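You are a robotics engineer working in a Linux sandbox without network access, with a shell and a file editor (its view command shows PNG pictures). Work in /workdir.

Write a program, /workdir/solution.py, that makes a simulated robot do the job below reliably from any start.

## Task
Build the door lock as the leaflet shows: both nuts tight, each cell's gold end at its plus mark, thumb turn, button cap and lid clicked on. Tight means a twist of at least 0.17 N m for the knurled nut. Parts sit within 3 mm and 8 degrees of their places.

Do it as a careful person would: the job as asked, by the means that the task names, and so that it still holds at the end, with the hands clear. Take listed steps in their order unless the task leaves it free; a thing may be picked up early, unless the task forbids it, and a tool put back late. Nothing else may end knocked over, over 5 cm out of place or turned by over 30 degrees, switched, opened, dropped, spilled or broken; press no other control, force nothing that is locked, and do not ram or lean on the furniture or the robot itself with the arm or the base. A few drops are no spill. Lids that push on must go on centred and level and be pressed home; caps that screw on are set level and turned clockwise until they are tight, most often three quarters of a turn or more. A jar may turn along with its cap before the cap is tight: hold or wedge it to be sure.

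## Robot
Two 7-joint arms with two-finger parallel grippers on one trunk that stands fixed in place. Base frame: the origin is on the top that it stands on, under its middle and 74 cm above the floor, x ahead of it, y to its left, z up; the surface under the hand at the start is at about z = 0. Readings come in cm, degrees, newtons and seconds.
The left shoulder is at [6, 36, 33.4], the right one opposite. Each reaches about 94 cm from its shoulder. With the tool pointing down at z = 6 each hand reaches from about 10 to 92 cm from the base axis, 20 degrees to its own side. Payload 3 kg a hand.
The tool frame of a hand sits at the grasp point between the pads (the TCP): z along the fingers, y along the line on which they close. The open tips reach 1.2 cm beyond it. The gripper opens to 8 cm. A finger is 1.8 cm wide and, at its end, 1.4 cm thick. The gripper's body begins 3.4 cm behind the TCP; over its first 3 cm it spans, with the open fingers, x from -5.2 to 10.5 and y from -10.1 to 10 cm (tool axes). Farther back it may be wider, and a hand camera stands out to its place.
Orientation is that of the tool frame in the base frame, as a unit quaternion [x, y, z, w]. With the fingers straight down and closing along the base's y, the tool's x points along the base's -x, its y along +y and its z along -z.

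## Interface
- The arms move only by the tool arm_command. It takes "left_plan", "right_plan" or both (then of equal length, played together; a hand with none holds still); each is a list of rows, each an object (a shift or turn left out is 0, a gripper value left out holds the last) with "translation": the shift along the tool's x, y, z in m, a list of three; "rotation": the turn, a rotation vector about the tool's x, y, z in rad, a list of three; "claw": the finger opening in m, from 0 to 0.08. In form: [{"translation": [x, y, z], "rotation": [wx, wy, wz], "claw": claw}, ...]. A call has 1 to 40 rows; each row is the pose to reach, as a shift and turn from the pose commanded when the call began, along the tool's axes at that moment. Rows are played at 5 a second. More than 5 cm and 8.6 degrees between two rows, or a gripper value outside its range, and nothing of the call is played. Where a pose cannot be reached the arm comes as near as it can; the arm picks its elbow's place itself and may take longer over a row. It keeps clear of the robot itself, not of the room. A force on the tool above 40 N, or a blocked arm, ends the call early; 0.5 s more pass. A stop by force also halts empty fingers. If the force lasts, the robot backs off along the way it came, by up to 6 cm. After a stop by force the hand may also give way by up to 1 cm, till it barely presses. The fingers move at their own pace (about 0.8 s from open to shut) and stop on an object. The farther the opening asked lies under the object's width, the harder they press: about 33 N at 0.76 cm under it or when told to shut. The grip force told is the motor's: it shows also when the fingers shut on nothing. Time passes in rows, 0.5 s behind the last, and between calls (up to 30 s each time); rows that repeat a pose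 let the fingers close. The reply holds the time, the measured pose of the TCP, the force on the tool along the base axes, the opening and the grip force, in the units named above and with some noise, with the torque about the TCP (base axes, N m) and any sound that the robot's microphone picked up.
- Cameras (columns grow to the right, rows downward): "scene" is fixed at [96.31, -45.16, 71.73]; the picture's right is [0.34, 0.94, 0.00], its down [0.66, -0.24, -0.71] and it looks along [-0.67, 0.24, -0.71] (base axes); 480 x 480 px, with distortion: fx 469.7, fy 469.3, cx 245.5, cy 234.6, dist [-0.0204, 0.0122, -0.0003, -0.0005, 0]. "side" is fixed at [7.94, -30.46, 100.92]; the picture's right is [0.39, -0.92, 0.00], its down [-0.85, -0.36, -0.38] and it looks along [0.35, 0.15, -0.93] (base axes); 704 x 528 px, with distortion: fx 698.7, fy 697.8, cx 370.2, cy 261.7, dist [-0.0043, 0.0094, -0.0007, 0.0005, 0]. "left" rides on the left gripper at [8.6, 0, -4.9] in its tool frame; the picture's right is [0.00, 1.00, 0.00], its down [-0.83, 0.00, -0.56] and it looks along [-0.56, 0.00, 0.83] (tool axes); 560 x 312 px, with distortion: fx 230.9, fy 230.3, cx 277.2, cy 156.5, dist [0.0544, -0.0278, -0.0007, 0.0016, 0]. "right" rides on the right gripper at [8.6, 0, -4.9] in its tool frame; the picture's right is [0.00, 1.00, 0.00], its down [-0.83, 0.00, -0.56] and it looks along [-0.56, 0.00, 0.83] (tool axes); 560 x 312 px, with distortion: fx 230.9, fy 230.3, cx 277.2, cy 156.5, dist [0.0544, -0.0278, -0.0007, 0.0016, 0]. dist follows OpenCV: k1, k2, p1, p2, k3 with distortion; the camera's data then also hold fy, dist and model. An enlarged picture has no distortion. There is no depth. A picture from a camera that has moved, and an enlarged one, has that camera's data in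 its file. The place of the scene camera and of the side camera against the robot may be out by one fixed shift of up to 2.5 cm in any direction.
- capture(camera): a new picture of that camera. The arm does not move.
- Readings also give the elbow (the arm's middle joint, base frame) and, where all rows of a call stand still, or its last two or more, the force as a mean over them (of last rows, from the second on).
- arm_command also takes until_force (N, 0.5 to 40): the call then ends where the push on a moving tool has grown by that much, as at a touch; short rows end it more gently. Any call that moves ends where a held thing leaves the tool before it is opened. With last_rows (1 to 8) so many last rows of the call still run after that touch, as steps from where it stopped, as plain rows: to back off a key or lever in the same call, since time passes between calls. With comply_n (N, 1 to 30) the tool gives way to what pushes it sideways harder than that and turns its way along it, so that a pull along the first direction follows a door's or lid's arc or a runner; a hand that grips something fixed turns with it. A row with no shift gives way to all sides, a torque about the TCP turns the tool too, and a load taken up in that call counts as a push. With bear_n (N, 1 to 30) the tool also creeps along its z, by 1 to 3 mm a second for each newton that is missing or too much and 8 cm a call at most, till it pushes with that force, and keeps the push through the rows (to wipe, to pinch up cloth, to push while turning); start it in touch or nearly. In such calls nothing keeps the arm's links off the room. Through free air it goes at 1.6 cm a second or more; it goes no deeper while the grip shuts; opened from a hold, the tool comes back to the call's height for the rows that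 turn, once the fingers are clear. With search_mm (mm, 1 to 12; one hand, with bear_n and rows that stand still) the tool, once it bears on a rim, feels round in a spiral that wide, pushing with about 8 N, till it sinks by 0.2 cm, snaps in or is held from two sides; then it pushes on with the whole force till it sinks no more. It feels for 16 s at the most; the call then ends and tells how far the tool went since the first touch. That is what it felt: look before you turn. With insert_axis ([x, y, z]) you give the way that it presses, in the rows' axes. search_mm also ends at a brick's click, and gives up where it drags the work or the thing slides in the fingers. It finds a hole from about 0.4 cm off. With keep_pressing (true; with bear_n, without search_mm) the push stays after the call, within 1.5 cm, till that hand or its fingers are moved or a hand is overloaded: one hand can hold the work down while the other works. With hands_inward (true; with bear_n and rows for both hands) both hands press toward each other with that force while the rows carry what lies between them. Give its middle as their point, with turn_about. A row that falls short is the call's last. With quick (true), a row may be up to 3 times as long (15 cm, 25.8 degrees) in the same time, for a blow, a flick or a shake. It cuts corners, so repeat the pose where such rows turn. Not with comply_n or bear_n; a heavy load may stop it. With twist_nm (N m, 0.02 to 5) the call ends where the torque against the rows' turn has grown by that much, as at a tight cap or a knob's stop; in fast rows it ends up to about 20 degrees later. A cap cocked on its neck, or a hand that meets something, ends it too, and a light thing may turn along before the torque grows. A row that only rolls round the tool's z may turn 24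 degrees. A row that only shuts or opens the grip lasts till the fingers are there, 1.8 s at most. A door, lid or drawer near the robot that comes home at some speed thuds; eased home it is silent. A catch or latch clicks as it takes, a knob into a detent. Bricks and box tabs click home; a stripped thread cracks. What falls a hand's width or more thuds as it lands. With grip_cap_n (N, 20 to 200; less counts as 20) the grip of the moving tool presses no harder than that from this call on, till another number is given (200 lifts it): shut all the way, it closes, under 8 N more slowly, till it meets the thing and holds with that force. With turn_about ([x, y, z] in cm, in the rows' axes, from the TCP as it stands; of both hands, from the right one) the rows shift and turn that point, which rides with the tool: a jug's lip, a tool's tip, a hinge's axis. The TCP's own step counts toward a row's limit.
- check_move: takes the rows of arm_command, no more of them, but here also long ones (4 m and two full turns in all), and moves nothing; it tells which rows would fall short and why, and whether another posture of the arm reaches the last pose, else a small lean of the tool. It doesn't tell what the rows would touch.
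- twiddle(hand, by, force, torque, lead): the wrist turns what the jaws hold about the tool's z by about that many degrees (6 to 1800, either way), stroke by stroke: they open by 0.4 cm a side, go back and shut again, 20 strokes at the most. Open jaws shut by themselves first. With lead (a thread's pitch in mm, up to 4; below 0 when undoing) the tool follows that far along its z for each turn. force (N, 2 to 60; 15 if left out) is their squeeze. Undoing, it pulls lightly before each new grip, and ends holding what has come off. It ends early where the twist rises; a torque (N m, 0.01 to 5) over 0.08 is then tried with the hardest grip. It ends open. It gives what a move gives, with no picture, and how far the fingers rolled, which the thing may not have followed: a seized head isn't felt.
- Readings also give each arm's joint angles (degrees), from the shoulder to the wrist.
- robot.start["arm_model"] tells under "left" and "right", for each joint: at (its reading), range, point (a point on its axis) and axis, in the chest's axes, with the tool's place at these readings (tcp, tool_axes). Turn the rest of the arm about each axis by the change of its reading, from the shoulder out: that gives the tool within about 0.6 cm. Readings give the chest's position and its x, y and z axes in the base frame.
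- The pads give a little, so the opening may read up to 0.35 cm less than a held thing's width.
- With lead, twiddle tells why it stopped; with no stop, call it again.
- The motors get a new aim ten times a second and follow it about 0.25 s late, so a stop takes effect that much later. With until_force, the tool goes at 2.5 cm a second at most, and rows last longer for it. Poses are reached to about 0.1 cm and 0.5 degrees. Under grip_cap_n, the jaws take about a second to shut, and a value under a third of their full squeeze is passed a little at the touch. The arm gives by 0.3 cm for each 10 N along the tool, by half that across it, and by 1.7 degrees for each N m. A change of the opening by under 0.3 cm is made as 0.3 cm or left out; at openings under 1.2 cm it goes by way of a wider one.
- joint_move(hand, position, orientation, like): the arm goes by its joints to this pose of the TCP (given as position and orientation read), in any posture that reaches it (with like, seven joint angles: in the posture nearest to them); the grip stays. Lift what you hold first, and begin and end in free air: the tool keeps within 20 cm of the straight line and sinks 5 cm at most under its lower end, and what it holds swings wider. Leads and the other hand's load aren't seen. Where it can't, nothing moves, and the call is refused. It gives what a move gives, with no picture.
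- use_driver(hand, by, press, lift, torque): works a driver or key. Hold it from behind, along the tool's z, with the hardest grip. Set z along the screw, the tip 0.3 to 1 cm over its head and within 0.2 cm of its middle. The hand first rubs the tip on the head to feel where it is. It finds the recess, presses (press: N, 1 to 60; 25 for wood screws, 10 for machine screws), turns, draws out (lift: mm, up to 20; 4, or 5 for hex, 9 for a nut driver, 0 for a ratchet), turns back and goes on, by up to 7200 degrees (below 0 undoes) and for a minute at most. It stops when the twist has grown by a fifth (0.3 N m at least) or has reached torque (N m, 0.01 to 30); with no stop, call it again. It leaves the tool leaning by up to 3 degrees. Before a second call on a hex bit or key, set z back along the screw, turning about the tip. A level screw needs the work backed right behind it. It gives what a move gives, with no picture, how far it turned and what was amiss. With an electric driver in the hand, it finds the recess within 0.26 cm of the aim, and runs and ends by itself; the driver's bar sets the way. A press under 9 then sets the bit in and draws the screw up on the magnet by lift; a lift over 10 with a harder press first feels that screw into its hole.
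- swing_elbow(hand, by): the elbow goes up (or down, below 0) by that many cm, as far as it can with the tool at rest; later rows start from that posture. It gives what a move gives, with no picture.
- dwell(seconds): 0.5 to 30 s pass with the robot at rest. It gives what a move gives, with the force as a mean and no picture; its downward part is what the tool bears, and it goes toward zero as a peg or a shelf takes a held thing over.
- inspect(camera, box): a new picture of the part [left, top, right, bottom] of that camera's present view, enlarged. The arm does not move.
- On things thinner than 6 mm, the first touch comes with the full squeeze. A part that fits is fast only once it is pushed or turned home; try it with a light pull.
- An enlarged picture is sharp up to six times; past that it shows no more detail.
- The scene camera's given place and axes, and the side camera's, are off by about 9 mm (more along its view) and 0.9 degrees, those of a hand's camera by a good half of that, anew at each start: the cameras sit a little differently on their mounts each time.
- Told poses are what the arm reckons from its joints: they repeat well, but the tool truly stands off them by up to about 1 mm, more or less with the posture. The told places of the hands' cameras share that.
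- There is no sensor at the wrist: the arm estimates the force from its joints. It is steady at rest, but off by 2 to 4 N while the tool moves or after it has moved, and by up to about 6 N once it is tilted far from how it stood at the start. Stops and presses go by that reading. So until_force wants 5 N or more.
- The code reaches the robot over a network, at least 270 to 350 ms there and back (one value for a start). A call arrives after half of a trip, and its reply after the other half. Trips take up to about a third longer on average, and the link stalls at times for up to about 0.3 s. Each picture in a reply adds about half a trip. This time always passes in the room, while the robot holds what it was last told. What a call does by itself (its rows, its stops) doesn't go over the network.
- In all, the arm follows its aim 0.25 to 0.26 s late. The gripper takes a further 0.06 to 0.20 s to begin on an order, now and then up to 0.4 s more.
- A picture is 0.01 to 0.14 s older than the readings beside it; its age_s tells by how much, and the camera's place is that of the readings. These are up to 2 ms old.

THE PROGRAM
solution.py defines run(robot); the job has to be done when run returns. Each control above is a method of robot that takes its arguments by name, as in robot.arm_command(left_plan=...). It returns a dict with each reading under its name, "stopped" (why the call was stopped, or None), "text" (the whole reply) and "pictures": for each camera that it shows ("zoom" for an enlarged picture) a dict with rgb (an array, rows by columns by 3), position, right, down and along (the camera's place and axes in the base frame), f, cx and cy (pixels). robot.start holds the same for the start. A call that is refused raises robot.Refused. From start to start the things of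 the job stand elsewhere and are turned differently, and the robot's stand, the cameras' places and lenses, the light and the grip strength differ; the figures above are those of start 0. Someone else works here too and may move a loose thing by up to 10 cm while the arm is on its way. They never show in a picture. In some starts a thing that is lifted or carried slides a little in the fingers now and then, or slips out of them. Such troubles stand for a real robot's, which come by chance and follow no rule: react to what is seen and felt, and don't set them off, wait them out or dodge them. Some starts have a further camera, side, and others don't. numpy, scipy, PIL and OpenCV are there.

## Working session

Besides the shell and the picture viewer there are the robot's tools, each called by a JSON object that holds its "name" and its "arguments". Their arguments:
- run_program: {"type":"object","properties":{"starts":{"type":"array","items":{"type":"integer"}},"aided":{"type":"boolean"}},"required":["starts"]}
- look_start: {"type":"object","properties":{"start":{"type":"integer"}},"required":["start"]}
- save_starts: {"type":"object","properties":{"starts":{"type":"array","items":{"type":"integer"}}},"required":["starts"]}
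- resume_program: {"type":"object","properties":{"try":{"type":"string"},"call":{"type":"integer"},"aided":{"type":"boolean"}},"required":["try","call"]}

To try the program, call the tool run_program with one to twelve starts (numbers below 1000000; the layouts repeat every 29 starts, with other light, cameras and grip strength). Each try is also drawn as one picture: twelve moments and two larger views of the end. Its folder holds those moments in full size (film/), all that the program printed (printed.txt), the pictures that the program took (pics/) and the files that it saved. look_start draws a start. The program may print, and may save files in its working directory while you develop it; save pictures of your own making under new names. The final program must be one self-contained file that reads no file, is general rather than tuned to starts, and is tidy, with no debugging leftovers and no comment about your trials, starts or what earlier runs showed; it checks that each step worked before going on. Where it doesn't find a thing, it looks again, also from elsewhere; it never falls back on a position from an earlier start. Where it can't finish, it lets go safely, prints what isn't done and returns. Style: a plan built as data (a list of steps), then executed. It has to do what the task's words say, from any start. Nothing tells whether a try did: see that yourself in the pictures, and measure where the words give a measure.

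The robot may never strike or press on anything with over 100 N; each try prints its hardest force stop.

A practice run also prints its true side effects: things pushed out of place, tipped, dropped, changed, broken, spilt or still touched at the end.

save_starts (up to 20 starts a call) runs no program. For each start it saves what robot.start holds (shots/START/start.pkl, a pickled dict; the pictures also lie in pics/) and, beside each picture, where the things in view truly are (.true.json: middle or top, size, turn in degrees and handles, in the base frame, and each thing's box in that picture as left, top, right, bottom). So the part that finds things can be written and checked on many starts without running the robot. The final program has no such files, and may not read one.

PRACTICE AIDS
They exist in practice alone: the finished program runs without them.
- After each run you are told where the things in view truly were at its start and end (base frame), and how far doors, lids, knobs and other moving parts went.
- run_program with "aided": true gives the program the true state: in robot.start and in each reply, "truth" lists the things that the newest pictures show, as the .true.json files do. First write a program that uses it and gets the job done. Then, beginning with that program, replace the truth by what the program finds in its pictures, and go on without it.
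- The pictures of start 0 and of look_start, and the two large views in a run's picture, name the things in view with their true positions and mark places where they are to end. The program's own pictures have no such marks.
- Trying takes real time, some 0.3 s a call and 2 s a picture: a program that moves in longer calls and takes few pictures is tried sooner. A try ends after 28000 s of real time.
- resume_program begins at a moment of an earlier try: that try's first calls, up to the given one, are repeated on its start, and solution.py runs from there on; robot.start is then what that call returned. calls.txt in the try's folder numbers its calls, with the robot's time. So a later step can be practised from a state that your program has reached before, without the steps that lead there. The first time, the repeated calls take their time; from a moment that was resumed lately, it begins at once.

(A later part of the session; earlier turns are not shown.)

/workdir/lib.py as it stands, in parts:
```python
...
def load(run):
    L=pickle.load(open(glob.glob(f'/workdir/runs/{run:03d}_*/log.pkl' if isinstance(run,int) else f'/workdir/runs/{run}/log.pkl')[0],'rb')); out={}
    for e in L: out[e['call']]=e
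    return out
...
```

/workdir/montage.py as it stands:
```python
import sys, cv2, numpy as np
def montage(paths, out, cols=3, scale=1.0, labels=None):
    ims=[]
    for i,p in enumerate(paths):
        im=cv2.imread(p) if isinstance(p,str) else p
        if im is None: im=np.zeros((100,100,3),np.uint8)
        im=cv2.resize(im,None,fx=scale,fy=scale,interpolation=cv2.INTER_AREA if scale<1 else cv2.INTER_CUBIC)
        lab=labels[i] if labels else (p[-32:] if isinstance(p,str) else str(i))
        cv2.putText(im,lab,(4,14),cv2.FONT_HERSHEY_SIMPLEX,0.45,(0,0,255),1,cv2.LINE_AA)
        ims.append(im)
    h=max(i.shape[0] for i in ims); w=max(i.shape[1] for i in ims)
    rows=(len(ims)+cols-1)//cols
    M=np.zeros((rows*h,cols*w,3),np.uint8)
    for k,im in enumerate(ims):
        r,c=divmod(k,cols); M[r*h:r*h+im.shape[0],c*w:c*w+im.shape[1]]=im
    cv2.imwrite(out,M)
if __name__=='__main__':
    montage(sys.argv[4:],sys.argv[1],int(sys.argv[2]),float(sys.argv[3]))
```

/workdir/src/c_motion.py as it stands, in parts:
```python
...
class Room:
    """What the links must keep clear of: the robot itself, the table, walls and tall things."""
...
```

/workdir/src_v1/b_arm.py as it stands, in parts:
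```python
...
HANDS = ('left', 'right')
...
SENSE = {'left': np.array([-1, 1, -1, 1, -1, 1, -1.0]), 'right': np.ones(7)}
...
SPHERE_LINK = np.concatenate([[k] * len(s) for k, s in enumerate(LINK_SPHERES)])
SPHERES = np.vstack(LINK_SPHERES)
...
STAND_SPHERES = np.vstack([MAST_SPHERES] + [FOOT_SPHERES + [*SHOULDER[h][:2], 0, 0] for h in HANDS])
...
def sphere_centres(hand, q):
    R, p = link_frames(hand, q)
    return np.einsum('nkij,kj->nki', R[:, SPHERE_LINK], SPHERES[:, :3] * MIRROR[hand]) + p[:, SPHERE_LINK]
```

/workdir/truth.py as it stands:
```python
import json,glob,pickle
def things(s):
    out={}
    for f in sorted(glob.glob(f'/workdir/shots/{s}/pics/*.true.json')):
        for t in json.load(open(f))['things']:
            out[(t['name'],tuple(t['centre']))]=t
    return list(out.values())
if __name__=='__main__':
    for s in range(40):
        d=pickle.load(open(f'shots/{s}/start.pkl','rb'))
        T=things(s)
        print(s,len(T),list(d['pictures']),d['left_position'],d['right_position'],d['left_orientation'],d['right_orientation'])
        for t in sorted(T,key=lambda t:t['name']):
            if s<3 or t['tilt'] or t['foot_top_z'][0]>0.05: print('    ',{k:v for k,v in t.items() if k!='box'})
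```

```bash
cd /workdir && cut -c1-200 runs/015_start1/trace.txt | grep -v -E "examine|  hit|in hand|host|over seat| near | grip " | head -190
```

```text
0: base [0.41, 0.42, 0.82, 0.91]
4: locate base [([-0.4, 0.1, 0.0], 0.83, 0.91)]
4: locate leaflet [([0.2, -0.1, 0.1], 1.0, 0.67), ([6.1, 0.4, 0.1], 0.71, 0.6), ([-5.2, 0.4, 0.2], 0.51, 0.57)]
4: leaflet [0.22 25.90 0.00 0.00 0.00 0.13]
7: locate base [([0.4, 0.1, 0.3], 0.87, 0.85)]
10: calibrated right [-0.27 -0.45 1.15 -0.11 0.36 -0.22] [30.50 -23.89 0.00] -90.17 -0.11 0.78 0.91 [0.75 -0.73 0.64 -0.72]
30: locate base [([-0.2, -0.1, 0.4], 0.84, 0.91)]
33: calibrated left [0.12 -0.04 0.38 -0.44 -0.24 0.05] [30.50 -23.79 0.00] -89.96 -0.06 0.73 0.91 [0.75 -0.75 0.75 -0.75]
42: station left [-15.00 0.00 0.70] 46.60
47: station left [18.00 3.00 0.70] 55.20
49:    !! trouble: no hand can look there
51: station left [-42.00 6.00 0.70] 62.50
53:    !! trouble: no hand can look there
58: station right [42.00 -6.00 0.70] 73.70
63: station right [-6.00 12.00 0.70] 81.20
67: station right [3.00 15.00 0.70] 84.60
70: station right [39.00 21.00 0.70] 89.30
72: == cell direct left 13.22 5.00 0.00 89.30
92: down True [0.03 -0.02 0.28] [-0.70 -0.50 -1.80]
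96: touch [-0.03 -0.02 0.56] [-0.90 -0.50 0.60]
97: pressed [0.05 -0.20 0.08] [-0.90 0.80 18.80] 0
99: seated [-0.00 0.09 0.01 -0.69 0.35 -0.24] 0.82 0.97 0.50 TRUE [-0.11 0.01 0.00] 0 tilt 30
99: == cell direct left 13.01 5.00 0.00 138.10
115: down True [-0.00 -0.04 0.25] [-1.00 -0.90 1.00]
119: touch [0.00 -0.03 0.47] [-0.40 -2.10 0.90]
120: pressed [0.08 -0.06 0.09] [-6.60 9.70 31.40] 0
122: seated [-0.04 -0.10 -0.15 -0.29 -0.08 -2.07] 0.72 0.96 0.51 TRUE [-0.11 0.01 0.00] 0 tilt 12
122: == cell direct left 15.94 5.00 0.00 177.70
138: down False [0.02 -0.06 0.12] [1.60 0.70 3.90]
142: touch [-0.01 -0.06 0.51] [-0.40 -1.00 -1.80]
143: pressed [0.02 -0.04 0.09] [-4.80 11.80 29.30] 0
145: seated [0.10 0.08 -0.13 -0.87 0.19 1.81] 0.68 0.91 0.52 TRUE [-0.11 0.01 0.00] 0 tilt 12
145: == cell relay right 7.16 1.40 0.00 218.30
164: set down [0.10 0.08 0.12] [-1.50 -0.50 6.80]
166: == cell direct left 12.61 5.00 0.00 265.40
187: down True [-0.00 0.04 0.24] [-1.00 0.10 1.10]
191: touch [0.02 -0.06 0.60] [1.00 -1.00 0.20]
192:    >> arm_command None stopped in row 4 (left hand): the force on the tool passed its limit at 40 N (the readings are from after the stop); the commanded pose is now the measured one
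192: pressed [0.08 -0.13 0.08] [0.30 -1.80 -1.90] 0
194: seated [-0.20 0.01 -0.11 1.08 0.03 2.34] 0.57 0.99 0.50 TRUE [-0.01 0.11 0.00] 0 tilt 34
194: == buzzer direct left 9.29 1.40 0.00 316.40
210: down False [-0.00 -0.04 -0.01] [0.90 -0.20 1.00]
213: seated [0.02 -0.01 -0.06 0.93 0.93 -0.16] 0.91 0.99 0.99 TRUE [0.05 0.02 -0.05] -3 tilt 0
213: == bolt relay left 10.04 2.00 15.00 348.40
229: set down [0.01 0.01 -0.02] [0.30 -0.70 0.50]
231: == bolt direct left 14.98 2.00 0.00 393.60
248: down False [0.01 -0.03 -0.00] [1.60 0.40 1.40]
251: seated [0.38 -0.01 -0.45 -0.50 -2.06 -0.04] 0.95 1.00 0.56 TRUE [0.00 0.07 -0.05] 0 tilt 0
251: == board direct left 5.81 1.40 0.00 428.50
268: down False [0.02 -0.04 -0.02] [1.10 -2.20 1.30]
271: seated [0.05 0.05 0.04 0.24 0.06 -0.29] 0.90 0.94 0.47 TRUE [-0.02 0.01 0.00] 0 tilt 0
271: == motor direct left 14.80 1.80 0.00 465.40
289: down True [0.05 -0.01 0.43] [0.60 -0.60 0.10]
290:    >> arm_command None stopped in row 3 (left hand): it sank and bears again, or is held from two sides; the commanded pose is now the measured one
290: searched [-0.02 -0.05 0.04] [-0.10 -2.50 -0.60]
294: seated [0.02 -0.05 0.06 0.45 -0.01 -0.23] 0.73 1.00 0.46 TRUE [-0.00 -0.01 -0.05] 0 tilt 0
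294: == large gear direct left 8.46 1.70 0.00 508.70
311: down True [0.01 -0.04 4.41] [0.40 0.70 -0.10]
312:    >> arm_command None stopped in row 3 (left hand): it sank and bears again, or is held from two sides; the commanded pose is now the measured one
312: searched [0.02 -0.01 -0.01] [0.00 -2.40 -0.20]
314:    >> arm_command None stopped in row 3 (left hand): it sank and bears again, or is held from two sides; the commanded pose is now the measured one
314: searched [0.47 0.14 0.28] [0.60 -0.90 -1.40]
321: down True [-0.03 -0.00 4.95] [-0.10 -1.50 -0.10]
322:    >> arm_command None stopped in row 3 (left hand): it sank and bears again, or is held from two sides; the commanded pose is now the measured one
322: searched [0.49 0.21 0.45] [0.50 -1.80 0.40]
324:    >> arm_command None stopped in row 3 (left hand): it sank and bears again, or is held from two sides; the commanded pose is now the measured one
324: searched [0.70 0.26 0.60] [0.50 -1.10 0.70]
331: down False [-0.03 -0.05 -0.00] [0.10 0.00 1.70]
334: seated [0.00 -0.01 -0.01 -0.05 -0.21 0.14] 0.63 0.93 0.96 TRUE [-0.00 0.01 0.00] -7 tilt 0
334: == small gear direct left 7.59 1.30 0.00 600.80
344:    >> arm_command None stopped in row 5 (left hand): the held thing left the tool; the commanded pose is now the measured one
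344:    !! trouble: the left hand did not get where it was sent
344: DROPPED small gear [39.59 -9.47 12.83] [([39.6, -9.4, 0.0], 0)]
347: station left [-21.00 12.00 0.70] 627.60
349: == small gear direct left 7.60 1.30 0.00 627.60
365: down True [0.04 0.00 1.64] [0.70 -2.70 0.50]
366:    >> arm_command None stopped in row 3 (left hand): it sank and bears again, or is held from two sides; the commanded pose is now the measured one
366: searched [-0.07 0.02 -0.07] [1.00 -0.80 1.00]
370: seated [-0.04 0.01 0.00 -0.24 0.03 -0.21] 0.85 0.98 0.99 TRUE [0.00 0.01 0.00] -5 tilt 0
370: == cover relay right 5.07 4.20 0.00 669.70
391: set down [0.00 0.03 -0.06] [-0.40 -1.10 0.40]
393: == cover direct left 4.42 4.20 0.00 719.50
414: down False [0.00 0.05 -0.18] [0.10 -1.10 -1.20]
417: seated [0.00 0.08 -0.17 0.21 -0.32 -0.08] 0.95 0.87 0.55 TRUE [-0.00 0.01 -0.05] 0 tilt 0
417: == nut direct right 17.90 2.40 0.00 769.60
435:    !! trouble: joint_move was refused: it found no way there; nothing moved
434: REFUSED joint_move joint_move was refused: it found no way there; nothing moved [31.00 -23.09 16.00] [-90.29 93.75 97.35 169.29 -83.47 95.04 -41.00]
441: set down [0.03 0.00 0.14] [-2.20 -0.90 6.00]
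443: == nut direct left 3.83 2.40 0.00 827.00
457:    >> arm_command None stopped in row 5 (left hand): the held thing left the tool; the commanded pose is now the measured one
457:    !! trouble: the left hand did not get where it was sent
457: DROPPED nut [42.67 3.21 12.14] [([33.0, -50.2, 0.0], 0), ([43.6, -2.8, 0.4], 90)]
460: station left [-30.00 12.00 0.70] 861.10
464: station left [-3.00 15.00 0.70] 866.80
473: station right [36.00 18.00 0.70] 882.70
474:    !! trouble: no hand can look there
476: station right [-18.00 6.00 0.70] 888.70
482: station right [27.00 -21.00 0.70] 898.50
485: station right [3.00 18.00 0.70] 905.20
486:    !! trouble: no hand can look there
488: station right [-51.00 27.00 0.70] 910.90
489:    !! trouble: no hand can look there
491: station right [-27.00 -27.00 0.70] 919.10
495:    !! trouble: no hand can look there
497: station right [6.00 12.00 0.70] 925.80
500: station right [48.00 24.00 0.70] 930.40
505: station right [-30.00 12.00 0.70] 939.80
509: station right [12.00 12.00 0.70] 945.80
513: station right [-48.00 18.00 0.70] 952.30
515: station right [-9.00 15.00 0.70] 957.30
519: station right [42.00 6.00 0.70] 963.30
523:    !! trouble: joint_move was refused: it found no way there; nothing moved
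522: REFUSED joint_move joint_move was refused: it found no way there; nothing moved [3.50 -27.74 32.05] [109.36 -74.53 -10.24 169.76 -0.50 113.16 19.00]
523: station right [3.00 15.00 0.70] 971.70
527: station right [21.00 -27.00 0.70] 978.70
530: station right [39.00 21.00 0.70] 983.70
531:    !! trouble: no hand can look there
534: station right [-27.00 -27.00 0.70] 992.40
537: == nut direct right 22.53 2.40 0.00 992.40
542:    !! trouble: joint_move was refused: it found no way there; nothing moved
541: REFUSED joint_move joint_move was refused: it found no way there; nothing moved [33.06 -50.23 16.00] [-141.39 84.50 98.05 165.21 -80.82 86.73 -105.00]
541: == nut direct right 22.56 2.40 0.00 1004.70
560:    !! trouble: joint_move was refused: it found no way there; nothing moved
559: REFUSED joint_move joint_move was refused: it found no way there; nothing moved [12.68 -51.99 18.00] [70.53 83.18 -95.91 169.00 44.40 94.10 43.32]
562:    !! trouble: joint_move was refused: it found no way there; nothing moved
561: REFUSED joint_move joint_move was refused: it found no way there; nothing moved [18.32 -15.65 20.39] [55.62 -10.67 -35.98 163.35 42.38 84.90 30.94]
562:    !! trouble: joint_move was refused: it found no way there; nothing moved
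561: REFUSED joint_move joint_move was refused: it found no way there; nothing moved [15.05 -11.69 20.97] [30.68 -32.73 18.85 169.00 45.82 71.63 27.45]
567:    !! trouble: joint_move was refused: it found no way there; nothing moved
566: REFUSED joint_move joint_move was refused: it found no way there; nothing moved [31.00 -23.09 16.00] [-90.29 93.75 97.35 169.29 -83.47 95.04 19.00]
568:    !! trouble: joint_move was refused: it found no way there; nothing moved
567: REFUSED joint_move joint_move was refused: it found no way there; nothing moved [46.43 -1.61 32.61] [-5.94 -6.17 55.41 128.19 -40.29 57.06 25.96]
568:    !! trouble: joint_move was refused: it found no way there; nothing moved
567: REFUSED joint_move joint_move was refused: it found no way there; nothing moved [42.88 -3.25 76.98] [19.27 -31.32 18.10 107.16 -8.46 46.78 37.07]
572: set down [0.02 -0.06 0.02] [-3.40 -1.80 4.50]
574: == nut direct left 3.80 2.40 0.00 1085.70
577:    !! trouble: joint_move was refused: it found no way there; nothing moved
576: REFUSED joint_move joint_move was refused: it found no way there; nothing moved [4.36 -61.99 68.85] [-104.16 -59.37 3.07 121.86 7.02 85.14 -3.68]
595: down True [-0.00 -0.06 0.37] [0.30 0.00 -0.40]
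596:    >> arm_command None stopped in row 3 (left hand): it sank and bears again, or is held from two sides; the commanded pose is now the measured one
596: searched [-0.14 0.13 0.06] [1.40 -1.40 0.30]
599: twiddle [0.12 -0.18 -0.26] 720.00 5 [-0.40 -0.30 -4.10] 3.27 0
601: twiddle [0.08 -0.14 -0.20] 521.00 6 [0.40 -1.40 -2.60] 5.27 0
603: twiddle [0.08 -0.08 -0.51] 720.00 5 [-0.30 -1.10 -2.00] 3.16 0
605:    >> twiddle None the twist at the wrist rose to the torque asked for
605: twiddle [0.11 -0.11 -0.60] 185.00 4 [-1.20 -0.60 -3.70] 3.16 1
607:    >> twiddle None the twist at the wrist rose to the torque asked for
607: twiddle [0.04 -0.06 -0.55] 64.00 3 [0.00 0.00 -3.00] 3.16 2
609: seated [-0.04 0.00 -0.03 0.75 -0.05 0.47] 0.88 1.00 1.00 TRUE [-0.00 0.01 0.00] -5 tilt 0
611: station left [-15.00 0.00 0.70] 1348.50
614: station left [15.00 0.00 0.70] 1354.80
619: station right [42.00 -6.00 0.70] 1367.70
623: station right [-42.00 6.00 0.70] 1376.60
624:    !! trouble: no hand can look there
624:    !! trouble: no hand can look there
625: station right [-9.00 15.00 0.70] 1381.00
628: station right [3.00 15.00 0.70] 1384.10
631: station right [42.00 27.00 0.70] 1387.80
632:    !! trouble: no hand can look there
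634: station right [-15.00 0.00 0.70] 1393.50
638: station right [24.00 0.00 0.70] 1399.80
642: station right [-42.00 0.00 0.70] 1407.80
647:    !! trouble: joint_move was refused: it found no way there; nothing moved
646: REFUSED joint_move joint_move was refused: it found no way there; nothing moved [3.50 -27.74 32.05] [109.36 -74.53 -10.24 169.76 -0.50 113.16 19.00]
646:    !! trouble: no hand can look there
648: station right [-9.00 15.00 0.70] 1417.40
652: station right [51.00 3.00 0.70] 1423.70
655: station right [3.00 15.00 0.70] 1429.40
660:    !! trouble: no free way for the left arm
660:    !! trouble: it is not to be found
663: station right [-15.00 0.00 0.70] 1460.90
667: station right [21.00 3.00 0.70] 1467.10
670: station right [-42.00 0.00 0.70] 1472.80
675: station right [45.00 3.00 0.70] 1483.10
676:    !! trouble: no hand can look there
676:    !! trouble: no hand can look there
678: station right [-9.00 15.00 0.70] 1488.70
681: station right [3.00 15.00 0.70] 1491.80
682:    !! trouble: no hand can look there
684: station right [45.00 24.00 0.70] 1497.00
688: station right [45.00 -27.00 0.70] 1504.80
692: station right [-15.00 0.00 0.70] 1513.70
694: == nut direct left 5.12 2.40 0.00 1513.70
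702:    !! trouble: it is not where it was
703: station left [-24.00 12.00 0.70] 1535.00
706: station left [6.00 15.00 0.70] 1540.40
708: station left [-45.00 15.00 0.70] 1544.80
715: station right [-3.00 -24.00 0.70] 1560.60
720: station right [36.00 21.00 0.70] 1569.60
721:    !! trouble: no hand can look there
```

```bash
cd /workdir && for s in 2 5 16; do echo "--- $s"; cut -c1-200 runs/015_start$s/trace.txt | grep -v -E "examine|  hit|in hand|host|over seat|locate|station" | head -75; done
```

```text
--- 2
0: base [0.41, 0.45, 0.77, 0.88]
4: leaflet [2.46 26.87 0.00 0.00 0.00 2.04]
10: calibrated right [-0.26 -0.08 0.09 -0.39 -0.13 0.11] [30.39 -23.88 -0.00] -89.91 -0.15 0.77 0.85 [0.75 -0.75 0.75 -0.75]
41: calibrated left [-0.09 -0.16 0.86 0.05 -0.62 -0.59] [30.49 -23.80 0.00] -89.88 -0.09 0.74 0.90 [0.75 -0.75 0.75 -0.75]
77:    !! trouble: no hand can look there
98:    !! trouble: no hand can look there
102: == cell direct left 13.03 5.00 0.00 113.50
112: near [-0.13 0.04 -0.03 0.00 -0.00 0.11] 0.98 TRUE [0.14 0.04 -0.02] -0 tilt 0
114: grip [-0.01 -0.02 -0.04 0.23 -0.12 -0.10] 4.93 5.00 [24.30]
121: down True [0.02 -0.04 0.20] [1.90 0.00 0.60]
125: touch [-0.03 -0.02 0.62] [1.00 -1.40 1.30]
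126: pressed [0.02 -0.04 0.52] [-5.00 10.20 31.00] 0
128: touch [0.02 0.05 0.50] [1.50 0.40 1.50]
129: pressed [0.02 0.05 0.49] [-4.60 12.80 29.90] 0
131: touch [0.01 0.03 0.50] [0.70 -1.00 1.00]
132: pressed [0.01 0.03 0.49] [-3.30 12.20 31.00] 0
133: NOT HOME cell
135: seated [-0.05 0.07 0.11 -2.15 -0.05 0.59] 0.72 0.97 0.51 TRUE [-0.13 0.20 -0.40] 0 tilt 10
135: == cell direct left 14.63 5.00 0.00 174.50
142: near [-0.04 0.06 -0.03 0.00 -0.00 0.20] 1.00 TRUE [0.02 0.18 -0.02] 0 tilt 7
144: grip [-0.00 -0.02 0.01 0.16 0.00 -0.08] 4.93 5.00 [25.00]
151: down True [-0.02 -0.01 0.19] [1.50 0.70 -1.90]
155: touch [0.08 -0.00 0.48] [0.80 -0.10 0.80]
156:    >> arm_command None stopped in row 4 (left hand): the force on the tool passed its limit at 41 N (the readings are from after the stop); the commanded pose is now the measured one
156: pressed [0.07 -0.15 0.14] [1.10 0.80 2.00] 0
158: seated [0.03 -0.04 -0.13 0.69 0.05 0.24] 0.79 1.00 0.49 TRUE [-0.13 0.10 0.00] 0 tilt 12
158: == cell direct left 13.36 5.00 0.00 213.00
166: near [-0.11 0.00 -0.00 0.00 -0.00 -0.32] 0.97 TRUE [-0.08 0.02 -0.02] -0 tilt 0
168: grip [-0.02 0.03 0.02 -0.13 0.10 -0.14] 4.93 5.00 [25.30]
175: down True [-0.01 -0.05 0.20] [1.50 0.20 0.60]
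179: touch [0.04 -0.02 0.35] [2.10 1.00 -1.60]
180: pressed [0.10 0.00 0.03] [-2.00 12.80 29.70] 0
182: seated [0.08 0.13 -0.11 -0.35 0.13 1.94] 0.76 0.95 0.51 TRUE [-0.12 -0.00 0.00] 0 tilt 12
182: == cell relay right 18.94 5.00 30.00 258.60
186:    !! trouble: joint_move was refused: it found no way there; nothing moved
185: REFUSED joint_move joint_move was refused: it found no way there; nothing moved [-4.01 -61.39 61.43] [-115.60 -55.35 4.67 126.60 -3.33 90.47 -5.47]
193: near [-0.06 0.04 -0.03 0.00 -0.00 0.08] 0.98 TRUE [0.06 0.05 -0.03] 0 tilt 0
195: grip [-0.03 0.03 -0.00 -0.06 -0.18 -0.24] 4.93 5.00 [24.70]
201: set down [-0.01 0.00 -0.12] [2.70 0.30 0.90]
203: == cell direct left 12.62 5.00 0.00 307.80
215: near [-0.00 -0.05 -0.03 0.00 0.00 0.07] 0.99 TRUE [-0.08 0.12 -0.02] 0 tilt 18
217: grip [0.05 -0.06 0.01 -0.25 0.08 0.20] 4.93 5.00 [24.80]
224: down True [0.00 -0.02 0.18] [1.50 0.90 0.50]
228: touch [-0.01 0.03 0.55] [1.20 0.20 -0.30]
229: pressed [0.09 -0.11 0.02] [-1.90 10.60 28.90] 0
231: seated [-0.19 0.01 -0.02 1.16 -0.30 -0.68] 0.62 0.99 0.49 TRUE [-0.02 -0.00 0.00] 0 tilt 5
231: == buzzer relay left 12.20 1.40 15.00 357.00
238: near [-0.01 0.03 -0.06 -0.00 0.00 0.47] 1.00 TRUE [0.10 0.09 -0.12] 6 tilt 0
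240: grip [-0.01 -0.05 -1.99 0.01 -0.02 0.57] 0.00 1.40 [19.40]
241:    !! trouble: the fingers did not get it right
241: == buzzer relay left 13.41 1.40 15.00 374.60
242:    !! trouble: the left hand did not get where it was sent
242: == buzzer relay left 13.99 1.40 15.00 378.20
249: near [-0.07 0.07 -0.08 -0.00 0.00 0.24] 1.00 TRUE [0.16 0.02 -0.13] 6 tilt 0
251: grip [-0.07 -0.14 -2.23 -0.03 0.05 0.47] 0.00 1.40 [19.40]
252:    !! trouble: the fingers did not get it right
252: == buzzer relay left 15.06 1.40 15.00 396.10
253:    !! trouble: the left hand did not get where it was sent
253: == buzzer relay left 16.69 1.40 15.00 399.60
259: near [0.00 0.05 -0.07 -0.00 0.00 0.14] 1.00 TRUE [0.10 0.08 -0.13] 7 tilt 0
261: grip [-0.02 -0.05 -2.31 0.14 -0.25 -0.11] 0.00 1.40 [19.50]
262:    !! trouble: the fingers did not get it right
262: == buzzer relay left 15.89 1.40 15.00 415.20
263:    !! trouble: the left hand did not get where it was sent
263: == buzzer relay left 18.05 1.40 15.00 418.80
270: near [-0.11 0.04 -0.07 -0.00 0.00 -0.03] 1.00 TRUE [0.17 0.01 -0.12] -7 tilt 0
272: grip [-0.16 -0.03 -3.02 0.04 -0.14 0.01] 0.00 1.40 [19.70]
273:    !! trouble: the fingers did not get it right
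273: == buzzer relay left 18.84 1.40 15.00 436.30
274:    !! trouble: the left hand did not get where it was sent
274: == buzzer relay left 21.06 1.40 15.00 440.10
281: near [-0.08 0.03 -0.02 -0.00 -0.00 0.39] 1.00 TRUE [-0.00 -0.06 -0.07] 6 tilt 0
283: grip [-0.11 -0.05 -6.53 -0.19 -0.01 -0.21] 0.00 1.40 [19.30]
284:    !! trouble: the fingers did not get it right
284: == buzzer relay left 22.01 1.40 15.00 458.10
--- 5
0: base [0.41, 0.42, 0.74, 0.91]
5: leaflet [0.79 26.14 0.00 0.00 0.00 -0.11]
12: calibrated left [-0.35 -0.16 0.40 -0.13 0.13 0.13] [34.81 -19.90 0.00] -44.89 -0.10 0.65 0.85 [0.75 -0.75 0.75 -0.75]
36: calibrated right [-0.16 -0.15 0.19 -0.61 0.34 0.13] [34.90 -19.91 -0.00] -45.23 -0.07 0.70 0.91 [0.75 -0.75 0.75 -0.75]
132: == cell direct left 15.13 5.00 0.00 169.20
142: near [-0.03 -0.00 -0.02 0.00 -0.00 0.28] 1.00 TRUE [-0.12 0.07 -0.02] 1 tilt 7
144: grip [0.01 -0.01 0.02 0.06 0.10 -0.11] 4.93 5.00 [29.50]
151: down True [-0.02 -0.07 0.26] [-0.50 0.10 1.40]
155: touch [0.03 0.02 0.59] [0.10 0.30 1.40]
156: pressed [0.04 -0.02 0.49] [-5.50 11.00 29.60] 0
158: touch [0.02 0.07 0.48] [-0.20 0.40 2.00]
159: pressed [0.07 -0.04 0.05] [-2.60 8.30 28.50] 0
161: seated [0.09 -0.02 -0.08 0.45 0.15 0.54] 0.77 0.99 0.51 TRUE [0.07 0.18 0.00] -0 tilt 32
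161: == cell direct left 17.72 5.00 0.00 220.50
169: near [0.10 0.00 0.01 0.00 0.00 0.52] 0.90 TRUE [-0.07 -0.18 0.01] -0 tilt 0
171: grip [0.02 -0.01 0.01 -0.07 0.09 -0.00] 4.93 5.00 [29.20]
181: down True [0.00 -0.03 0.19] [0.10 0.30 2.20]
185: touch [0.07 -0.00 0.67] [-0.10 -0.30 0.80]
186:    >> arm_command None stopped in row 5 (left hand): the force on the tool passed its limit at 64 N (the readings are from after the stop); the commanded pose is now the measured one
186: pressed [0.09 -0.18 0.12] [-0.40 0.50 2.10] 0
188: seated [-0.06 0.13 -0.13 -0.39 -0.02 -2.09] 0.78 0.99 0.54 TRUE [0.13 0.20 0.00] -0 tilt 15
188: == cell direct left 18.10 5.00 0.00 265.30
195: near [0.02 0.06 -0.04 0.00 0.00 0.10] 0.98 TRUE [-0.17 -0.03 -0.03] 0 tilt 0
197: grip [0.01 -0.02 0.02 0.11 0.11 0.04] 4.93 5.00 [29.50]
205: down True [0.04 -0.03 0.23] [0.40 -0.40 2.00]
209: touch [-0.05 -0.02 0.68] [-1.10 -0.30 2.90]
210:    >> arm_command None stopped in row 5 (left hand): the force on the tool passed its limit at 61 N (the readings are from after the stop); the commanded pose is now the measured one
210: pressed [0.05 -0.20 0.08] [-1.40 1.00 0.90] 0
212: seated [-0.01 -0.02 -0.10 0.18 -0.05 -0.29] 0.95 0.92 0.49 TRUE [0.00 0.12 0.00] -0 tilt 13
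212: == cell direct right 18.39 5.00 0.00 306.40
224: near [0.00 0.00 0.00 0.00 0.00 0.00] 0.00 FALSE [-1.68 -9.69 0.01] -173 tilt 157
224:    !! trouble: it is not under the hand
224: == cell direct right 18.50 5.00 0.00 331.80
230:    !! trouble: it is not where it was
230: == cell direct right 22.29 5.00 0.00 341.10
236: near [-0.07 -0.01 -0.05 0.00 -0.00 -0.15] 0.99 TRUE [0.13 0.10 -0.04] 179 tilt 157
238: grip [-0.03 -0.02 0.01 -0.11 -0.01 0.14] 4.93 5.00 [30.50]
246: down True [0.02 0.04 0.33] [-1.70 0.30 0.00]
250: touch [-0.04 0.00 0.57] [-0.80 0.50 -0.70]
251:    >> arm_command None stopped in row 3 (right hand): the force on the tool passed its limit at 50 N (the readings are from after the stop); the commanded pose is now the measured one
251: pressed [0.09 0.04 0.11] [1.10 -0.10 -0.80] 0
253: seated [0.12 -0.07 -0.12 1.19 0.12 0.71] 0.99 1.00 0.49 TRUE [-0.03 -0.06 0.00] 180 tilt 149
253: == buzzer direct left 9.10 1.40 0.00 381.10
264: near [0.02 -0.04 -0.03 0.00 0.00 -1.10] 1.00 TRUE [-0.03 0.08 -0.08] -5 tilt 0
266: grip [-0.03 -0.04 -0.00 -0.05 0.10 -0.04] 1.28 1.40 [29.90]
273: down False [0.03 -0.01 -0.06] [0.10 -0.40 1.40]
276: seated [0.00 -0.02 -0.03 0.18 0.89 -0.09] 0.92 0.95 0.95 TRUE [0.01 0.05 -0.05] -5 tilt 0
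276: == bolt direct left 13.41 2.00 0.00 421.30
283: near [-0.04 -0.03 -0.04 -0.00 0.00 0.41] 0.94 TRUE [0.07 0.05 -0.10] 0 tilt 0
285: grip [0.02 0.01 0.03 0.32 0.25 0.09] 1.97 2.00 [30.40]
292: down False [-0.02 -0.00 -0.08] [-1.10 1.10 0.80]
295: seated [0.29 0.02 -0.36 -0.29 -0.84 0.11] 0.90 0.90 0.49 TRUE [-0.09 0.13 -0.05] -0 tilt 0
295: == board direct left 6.57 1.40 0.00 454.60
302: near [-0.02 0.02 -0.02 -0.00 0.00 -0.21] 0.85 TRUE [0.06 0.05 -0.04] -0 tilt 0
304: grip [-0.04 -0.01 -0.03 0.00 -0.26 -0.02] 1.33 1.40 [29.80]
311: down False [-0.00 -0.03 -0.02] [0.30 -0.20 2.60]
314: seated [0.01 0.00 0.04 -0.30 0.60 -0.23] 0.84 0.81 0.46 TRUE [0.03 0.10 0.00] -0 tilt 0
314: == motor direct left 11.70 1.80 0.00 485.50
321: near [-0.03 -0.03 -0.00 0.00 -0.00 -0.31] 0.65 TRUE [-0.08 0.11 -0.05] 0 tilt 0
323: grip [-0.04 0.04 -9.73 0.05 0.11 -0.39] 0.00 1.80 [22.40]
324:    !! trouble: the fingers did not get it right
324: == motor direct left 11.96 1.80 0.00 498.10
325:    !! trouble: the left hand did not get where it was sent
325: == motor direct left 19.81 1.80 0.00 499.90
331: near [0.02 -0.01 0.00 0.00 -0.00 0.21] 0.68 TRUE [-0.05 0.10 -0.05] -0 tilt 0
333: grip [0.00 0.02 -9.77 0.10 -0.05 0.07] 0.00 1.80 [23.10]
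334:    !! trouble: the fingers did not get it right
334: == motor direct left 19.92 1.80 0.00 510.10
335:    !! trouble: the left hand did not get where it was sent
335: == motor direct left 27.78 1.80 0.00 511.90
341: near [-0.01 -0.00 0.00 -0.00 0.00 0.23] 0.64 TRUE [-0.07 0.11 -0.05] -0 tilt 0
343: grip [-0.04 0.04 -9.75 0.10 -0.05 0.00] 0.00 1.80 [23.70]
344:    !! trouble: the fingers did not get it right
344: == motor direct left 27.93 1.80 0.00 522.00
345:    !! trouble: the left hand did not get where it was sent
--- 16
0: base [0.39, 0.41, 0.73, 0.87]
6: leaflet [2.00 25.32 0.00 0.00 0.00 -0.16]
16: calibrated left [-0.23 0.07 1.12 -0.08 0.05 0.04] [40.03 25.16 0.00] -134.80 -0.11 0.76 0.84 [0.75 -0.75 0.75 -0.75]
42: calibrated right [-0.52 -0.02 -0.73 -0.32 0.28 0.19] [40.13 25.35 0.00] -134.86 -0.10 0.59 0.90 [0.75 -0.76 0.77 -0.76]
79: == cell direct left 18.77 5.00 0.00 100.60
85: near [0.05 -0.03 0.02 0.00 0.00 -0.15] 0.85 TRUE [-0.22 0.00 0.02] -0 tilt 0
87: grip [0.02 -0.02 0.01 -0.22 0.13 0.19] 4.90 5.00 [37.80]
94: down False [0.00 0.03 0.11] [-0.40 -0.60 5.10]
98: touch [0.03 0.02 0.37] [-0.10 -0.80 -0.40]
99: pressed [0.09 -0.00 0.10] [-7.80 -0.10 28.40] 0
101: seated [-0.04 0.12 -0.02 0.46 -0.09 -0.16] 0.95 0.94 0.49 TRUE [-0.02 0.13 0.00] 1 tilt 11
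101: == cell relay left 8.53 1.40 0.00 141.60
108: near [0.00 0.00 0.00 0.00 0.00 0.00] 0.00 FALSE [2.94 2.11 -0.00] 132 tilt 177
108:    !! trouble: it is not under the hand
108: == cell relay right 9.44 1.40 0.00 155.30
118:    !! trouble: it is not where it was
118: == cell relay left 12.30 1.40 0.00 173.80
128: near [0.01 0.02 0.01 0.00 0.00 0.48] 0.86 TRUE [-0.12 0.02 0.01] -180 tilt 177
130: grip [-0.03 0.02 -0.01 -0.11 0.12 -0.07] 1.28 1.40 [38.20]
134:    >> arm_command thud stopped in row 7 (left hand): the held thing left the tool; the commanded pose is now the measured one
134:    !! trouble: the hand met something
134: DROPPED cell [33.09 -4.39 12.89] [([46.5, 31.6, 1.6], 11), ([61.6, 17.7, 0.0], 0), ([33.5, -3.8, 0.2], 148), ([51.7, 20.4, 0.5], 7)]
139: == cell direct right 14.65 5.00 0.00 214.70
150: near [-0.02 -0.00 -0.00 0.00 0.00 0.09] 0.98 TRUE [-0.02 -0.12 0.00] 180 tilt 144
152: grip [0.02 0.00 0.03 -0.16 -0.00 0.03] 4.90 5.00 [38.00]
160: down False [0.06 0.03 0.22] [-0.80 -3.30 5.20]
164: touch [0.03 0.02 0.54] [-0.20 -1.60 0.60]
165: pressed [0.03 0.03 0.52] [-9.70 -16.20 28.90] 0
167: touch [-0.02 0.01 0.46] [-0.70 -1.00 0.00]
168:    >> arm_command None stopped in row 4 (right hand): the force on the tool passed its limit at 40 N (the readings are from after the stop); the commanded pose is now the measured one
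168: pressed [0.07 0.12 0.06] [-0.90 -0.70 2.40] 0
170: seated [0.14 0.04 -0.16 0.87 0.17 0.52] 0.84 1.00 0.49 TRUE [0.01 0.06 0.00] -180 tilt 123
170: == cell relay left 8.73 1.40 0.00 273.20
182: near [-0.01 0.05 -0.03 0.00 0.00 -0.38] 0.89 TRUE [-0.04 0.18 -0.03] 0 tilt 0
184: grip [0.08 0.01 0.03 0.02 -0.17 0.15] 1.28 1.40 [37.90]
188:    >> arm_command thud stopped in row 5 (left hand): the held thing left the tool; the commanded pose is now the measured one
188:    !! trouble: the hand met something
188: DROPPED cell [31.85 -2.91 13.67] [([46.5, 31.6, 1.6], 11), ([31.1, -2.1, 0.2], 50), ([45.2, 30.4, 1.6], 123), ([51.7, 20.4, 0.5], 7)]
193: == cell direct right 13.33 5.00 0.00 314.50
204: near [0.04 0.02 -0.01 0.00 -0.00 -0.29] 0.99 TRUE [0.08 0.11 -0.00] 0 tilt 52
206: grip [-0.02 -0.03 -0.04 0.12 -0.11 -0.01] 4.90 5.00 [37.60]
214: down False [0.01 0.04 0.12] [-0.30 -1.00 4.50]
218: touch [0.07 0.10 0.43] [0.30 -0.80 0.70]
219: pressed [0.19 0.22 0.07] [-6.20 -12.20 29.80] 0
220:    !! trouble: the right hand did not get where it was sent
220:    !! trouble: no hand can take it
220:    !! trouble: no hand can take it
220:    !! trouble: no hand can take it
220:    !! trouble: no hand can take it
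220:    !! trouble: no hand can take it
220:    !! trouble: no hand can take it
220:    !! trouble: no hand can take it
220:    !! trouble: no hand can take it
220:    !! trouble: the cell could not be fitted
221:    !! trouble: the right hand did not get where it was sent
221: END cpu 18.40
```

```bash
cd /workdir && ls runs/015_start16 | head; grep -n -E "^ *(21[6-9]|22[01])\b" runs/015_start16/calls.txt | cut -c1-400; echo; grep -E "^ *(32[0-5])\b" runs/015_start5/calls.txt | cut -c1-400; echo; cut -c1-200 runs/015_start3/trace.txt | grep -v -E "examine|  hit|host|over seat|locate|station" | sed -n '/== nut/,$p' | head -70
```

```text
calls.txt
film
film.png
log.pkl
pics
printed.txt
solution.py
trace.txt
216:216 362.1 s arm_command
217:217 363.7 s arm_command
218:218 366.6 s arm_command
219:219 369.0 s arm_command
220:220 370.6 s arm_command
221:221 372.4 s arm_command

320 493.9 s arm_command
321 494.2 s inspect
322 495.3 s arm_command
323 496.7 s arm_command
324 498.1 s arm_command
325 499.9 s arm_command

416: == nut direct left 3.97 2.40 0.00 725.60
427: near [-0.12 -0.05 -0.02 0.00 0.00 -0.68] 0.96 TRUE [0.12 -0.08 -0.01] -7 tilt 0
429: grip [-0.04 0.04 -0.04 -0.14 -0.22 -0.18] 1.95 2.40 [35.70]
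433: in hand [0.07 0.01 0.01 0.00 0.02 0.01] 1.00 [0.09 0.01 0.00 0.01 0.43 -0.12] 1.00 1.95
436: down True [-0.04 -0.01 0.28] [0.70 1.60 -1.00]
437:    >> arm_command None stopped in row 3 (left hand): it sank and bears again, or is held from two sides; the commanded pose is now the measured one
437: searched [-0.07 0.09 0.03] [1.50 0.70 -1.80]
438: in hand [-0.02 0.00 0.02 -0.00 0.02 0.16] 0.99 [0.01 0.00 -0.00 -0.12 0.51 0.15] 1.00 1.95
440: twiddle [0.15 -0.11 -0.14] 720.00 5 [-0.10 0.00 -2.00] 3.17 0
442: twiddle [0.11 -0.11 -0.47] 720.00 5 [1.30 1.60 -2.20] 3.17 0
444:    >> twiddle None the twist at the wrist rose to the torque asked for
444: twiddle [0.14 -0.10 -0.66] 692.00 6 [0.20 1.70 -3.80] 3.17 1
446:    >> twiddle None the twist at the wrist rose to the torque asked for
446: twiddle [0.02 -0.10 -0.57] 2.00 2 [-1.20 0.00 -2.60] 3.17 2
448: seated [0.03 0.04 0.04 0.02 -1.03 0.38] 0.87 1.00 1.00 TRUE [-0.08 0.02 0.00] 7 tilt 0
448: == nut direct right 5.16 2.40 0.00 940.20
459: near [-0.08 -0.03 -0.00 0.00 -0.00 -1.31] 0.99 TRUE [-0.21 0.00 0.00] 0 tilt 0
461: grip [-0.03 -0.04 -0.02 0.12 0.23 0.01] 2.08 2.40 [35.80]
462:    >> arm_command None stopped in row 3 (right hand): the held thing left the tool; the commanded pose is now the measured one
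462:    !! trouble: the right hand did not get where it was sent
462: DROPPED nut [50.23 -34.07 8.54] [([31.2, -15.6, 5.0], 0), ([50.5, -33.9, 0.0], 0)]
467: == nut direct right 5.16 2.40 0.00 971.80
473: near [-0.10 -0.05 -0.00 0.00 0.00 0.09] 0.98 TRUE [-0.09 -0.14 0.00] 6 tilt 0
475: grip [-0.02 -0.04 -0.02 0.06 -0.10 -0.07] 1.95 2.40 [36.10]
479: in hand [0.09 -0.00 0.02 -0.01 0.01 0.10] 1.00 [0.10 -0.00 0.02 -0.24 0.19 0.23] 1.00 1.95
482: down True [0.02 -0.02 0.33] [1.30 -0.60 -0.10]
483:    >> arm_command None stopped in row 3 (right hand): it sank and bears again, or is held from two sides; the commanded pose is now the measured one
483: searched [-0.11 0.04 0.08] [2.00 -0.10 0.60]
484: in hand [0.05 0.00 0.01 -0.01 -0.00 0.11] 1.00 [0.05 -0.00 0.01 -0.28 0.01 0.32] 1.00 1.95
486: twiddle [0.11 -0.06 -0.29] 720.00 5 [2.00 0.30 -0.90] 3.17 0
488: twiddle [0.10 -0.02 -0.48] 720.00 6 [2.00 -0.70 -0.50] 3.17 0
490: twiddle [0.06 -0.03 -0.67] 720.00 6 [2.90 0.00 -0.40] 3.17 0
492:    >> twiddle None the twist at the wrist rose to the torque asked for
492: twiddle [0.01 0.01 -0.56] 2.00 2 [1.80 -1.30 0.30] 3.17 1
494:    >> twiddle None the twist at the wrist rose to the torque asked for
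494: twiddle [0.13 -0.08 -0.60] 95.00 4 [1.40 -0.30 -0.60] 3.20 1
496:    >> twiddle None the twist at the wrist rose to the torque asked for
496: twiddle [0.10 -0.08 -0.65] 49.00 2 [2.00 -0.40 0.80] 3.17 2
498: seated [-0.01 -0.13 0.12 -0.13 0.39 -0.27] 0.91 1.00 1.00 TRUE [-0.03 0.03 0.00] 4 tilt 0
498: == button cap direct left 6.06 1.90 0.00 1226.20
509: near [-0.00 -0.10 -0.03 0.00 0.00 -0.64] 0.91 TRUE [0.04 -0.04 -0.04] -5 tilt 0
511: grip [0.06 0.01 -0.02 -0.02 -0.26 0.19] 1.79 1.90 [36.00]
516: in hand [-0.04 0.01 0.20 -0.01 0.01 0.05] 1.00 [-0.04 0.00 0.20 -0.14 0.21 0.39] 1.00 1.77
519: down True [-0.02 -0.02 0.22] [0.70 1.20 -0.70]
523: touch [-0.01 -0.06 0.28] [0.10 0.20 -1.10]
524:    >> arm_command snap None
524: pressed [0.00 -0.04 0.15] [-7.70 14.10 30.50] 0
525:    !! trouble: the left hand did not get where it was sent
525:    !! trouble: it is not to be found
525:    !! trouble: it is not to be found
525:    !! trouble: it is not to be found
525:    !! trouble: it is not to be found
525:    !! trouble: it is not to be found
525:    !! trouble: it is not to be found
525:    !! trouble: it is not to be found
525:    !! trouble: it is not to be found
525:    !! trouble: it is not to be found
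525:    !! trouble: the button cap could not be fitted
528: END cpu 29.62
```

View /workdir/runs/015_start16/film.png

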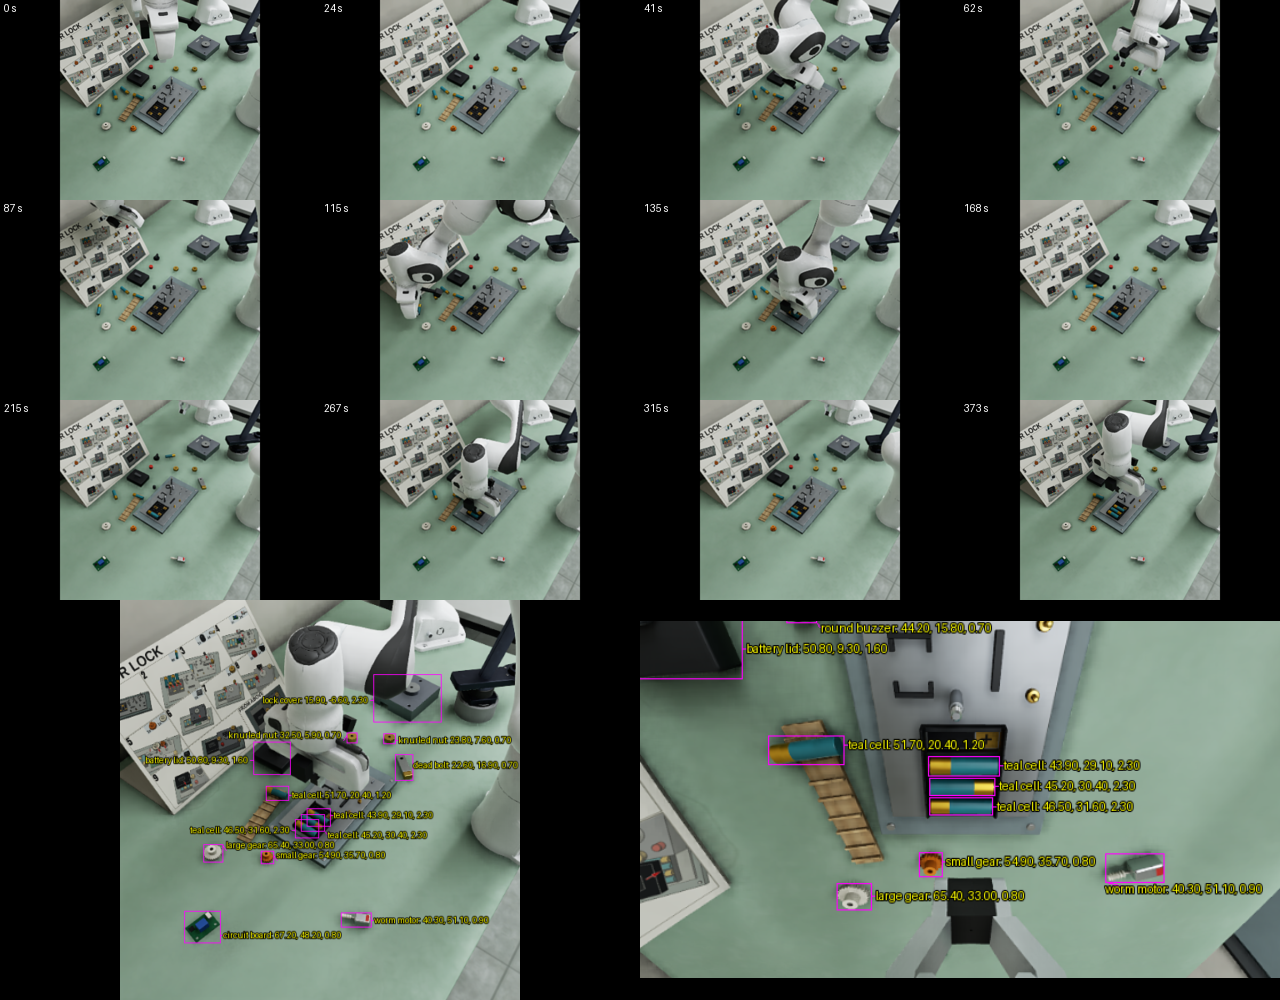

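```bash
cd /workdir; python - <<'E'
from lib import *
L=load('015_start5')
e=L[321]; print(e['read']['text'][:1500])
room=Room()
for run,call in (('015_start5',321),('015_start2',238),('015_start2',281)):
    e=load(run)[call]
    q={h:np.array(e['read'][h+'_joint angles'])*SENSE[h] for h in HANDS}
    print(q, e['read']['left_position'])
    c=sphere_centres('left',q['left'][None])[0]
    fixed=np.vstack([STAND_SPHERES,np.c_[sphere_centres('right',q['right'][None])[0],SPHERES[:,3]]])
    d=cdist(c,fixed[:,:3])-fixed[:,3]-SPHERES[:,3:4]
    d[SPHERE_LINK<2]=99
    for _ in range(4):
        i,j=np.unravel_index(d.argmin(),d.shape); print(' link',SPHERE_LINK[i],SPHERES[i],'fixed',j,fixed[j].round(1),d[i,j].round(1)); d[:,j]=99
E
```

```text
3.71 times; it has an f, cx and cy of its own
{'left': array([-74.4,  21.5,  -5.8, 125.2,   3.7,  33.6, -32.2]), 'right': array([-130.3,  -30.2,   -3.5,  125.2,   -1.8,   85. ,    2. ])} [15.44, -19.2, 11.62]
 link 6 [ 0.   7.7 11.2  3. ] fixed 40 [  5.2 -35.4  20.9   5.6] 3.4
 link 6 [ 0.   7.7 14.4  3. ] fixed 41 [  6.  -36.   16.4   5.8] 3.7
 link 6 [ 0.   7.7 11.2  3. ] fixed 39 [  2.9 -33.4  26.4   5.6] 4.0
 link 5 [-8.8  0.  -4.   5. ] fixed 45 [ 10.8 -31.9  44.2   5.6] 5.0
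{'left': array([-45.1,  52.8, -34.5,  97.4,  21.3,  34.8,  65.4]), 'right': array([-130.5,  -30.1,   -3.4,  125. ,   -1.6,   85.1,    1.7])} [19.61, -30.74, 4.28]
 link 6 [-4.   0.  14.7  2.5] fixed 30 [  6.  -36.   10.    5.9] 3.9
 link 6 [-4.   0.  14.7  2.5] fixed 31 [  6.3 -36.    3.    7.2] 4.8
 link 6 [-4.   0.  11.7  2.5] fixed 41 [  6.  -36.   16.4   5.8] 4.9
 link 6 [-4.   0.  11.7  2.5] fixed 40 [  5.2 -35.4  20.9   5.6] 7.1
{'left': array([-27.7,  57.6, -53.3, 103.5,  55. ,  37.3, 192.1]), 'right': array([-130.3,  -30.1,   -3.6,  125.1,   -1.7,   85.1,    1.8])} [19.74, -29.65, 8.01]
 link 6 [ 8.8  0.  14.8  2.5] fixed 41 [  6.  -36.   16.4   5.8] 2.1
 link 6 [ 8.8  0.  14.8  2.5] fixed 30 [  6.  -36.   10.    5.9] 3.7
 link 6 [ 8.8  0.  14.8  2.5] fixed 40 [  5.2 -35.4  20.9   5.6] 4.1
 link 6 [ 8.8  0.  14.8  2.5] fixed 31 [  6.3 -36.    3.    7.2] 6.8
```

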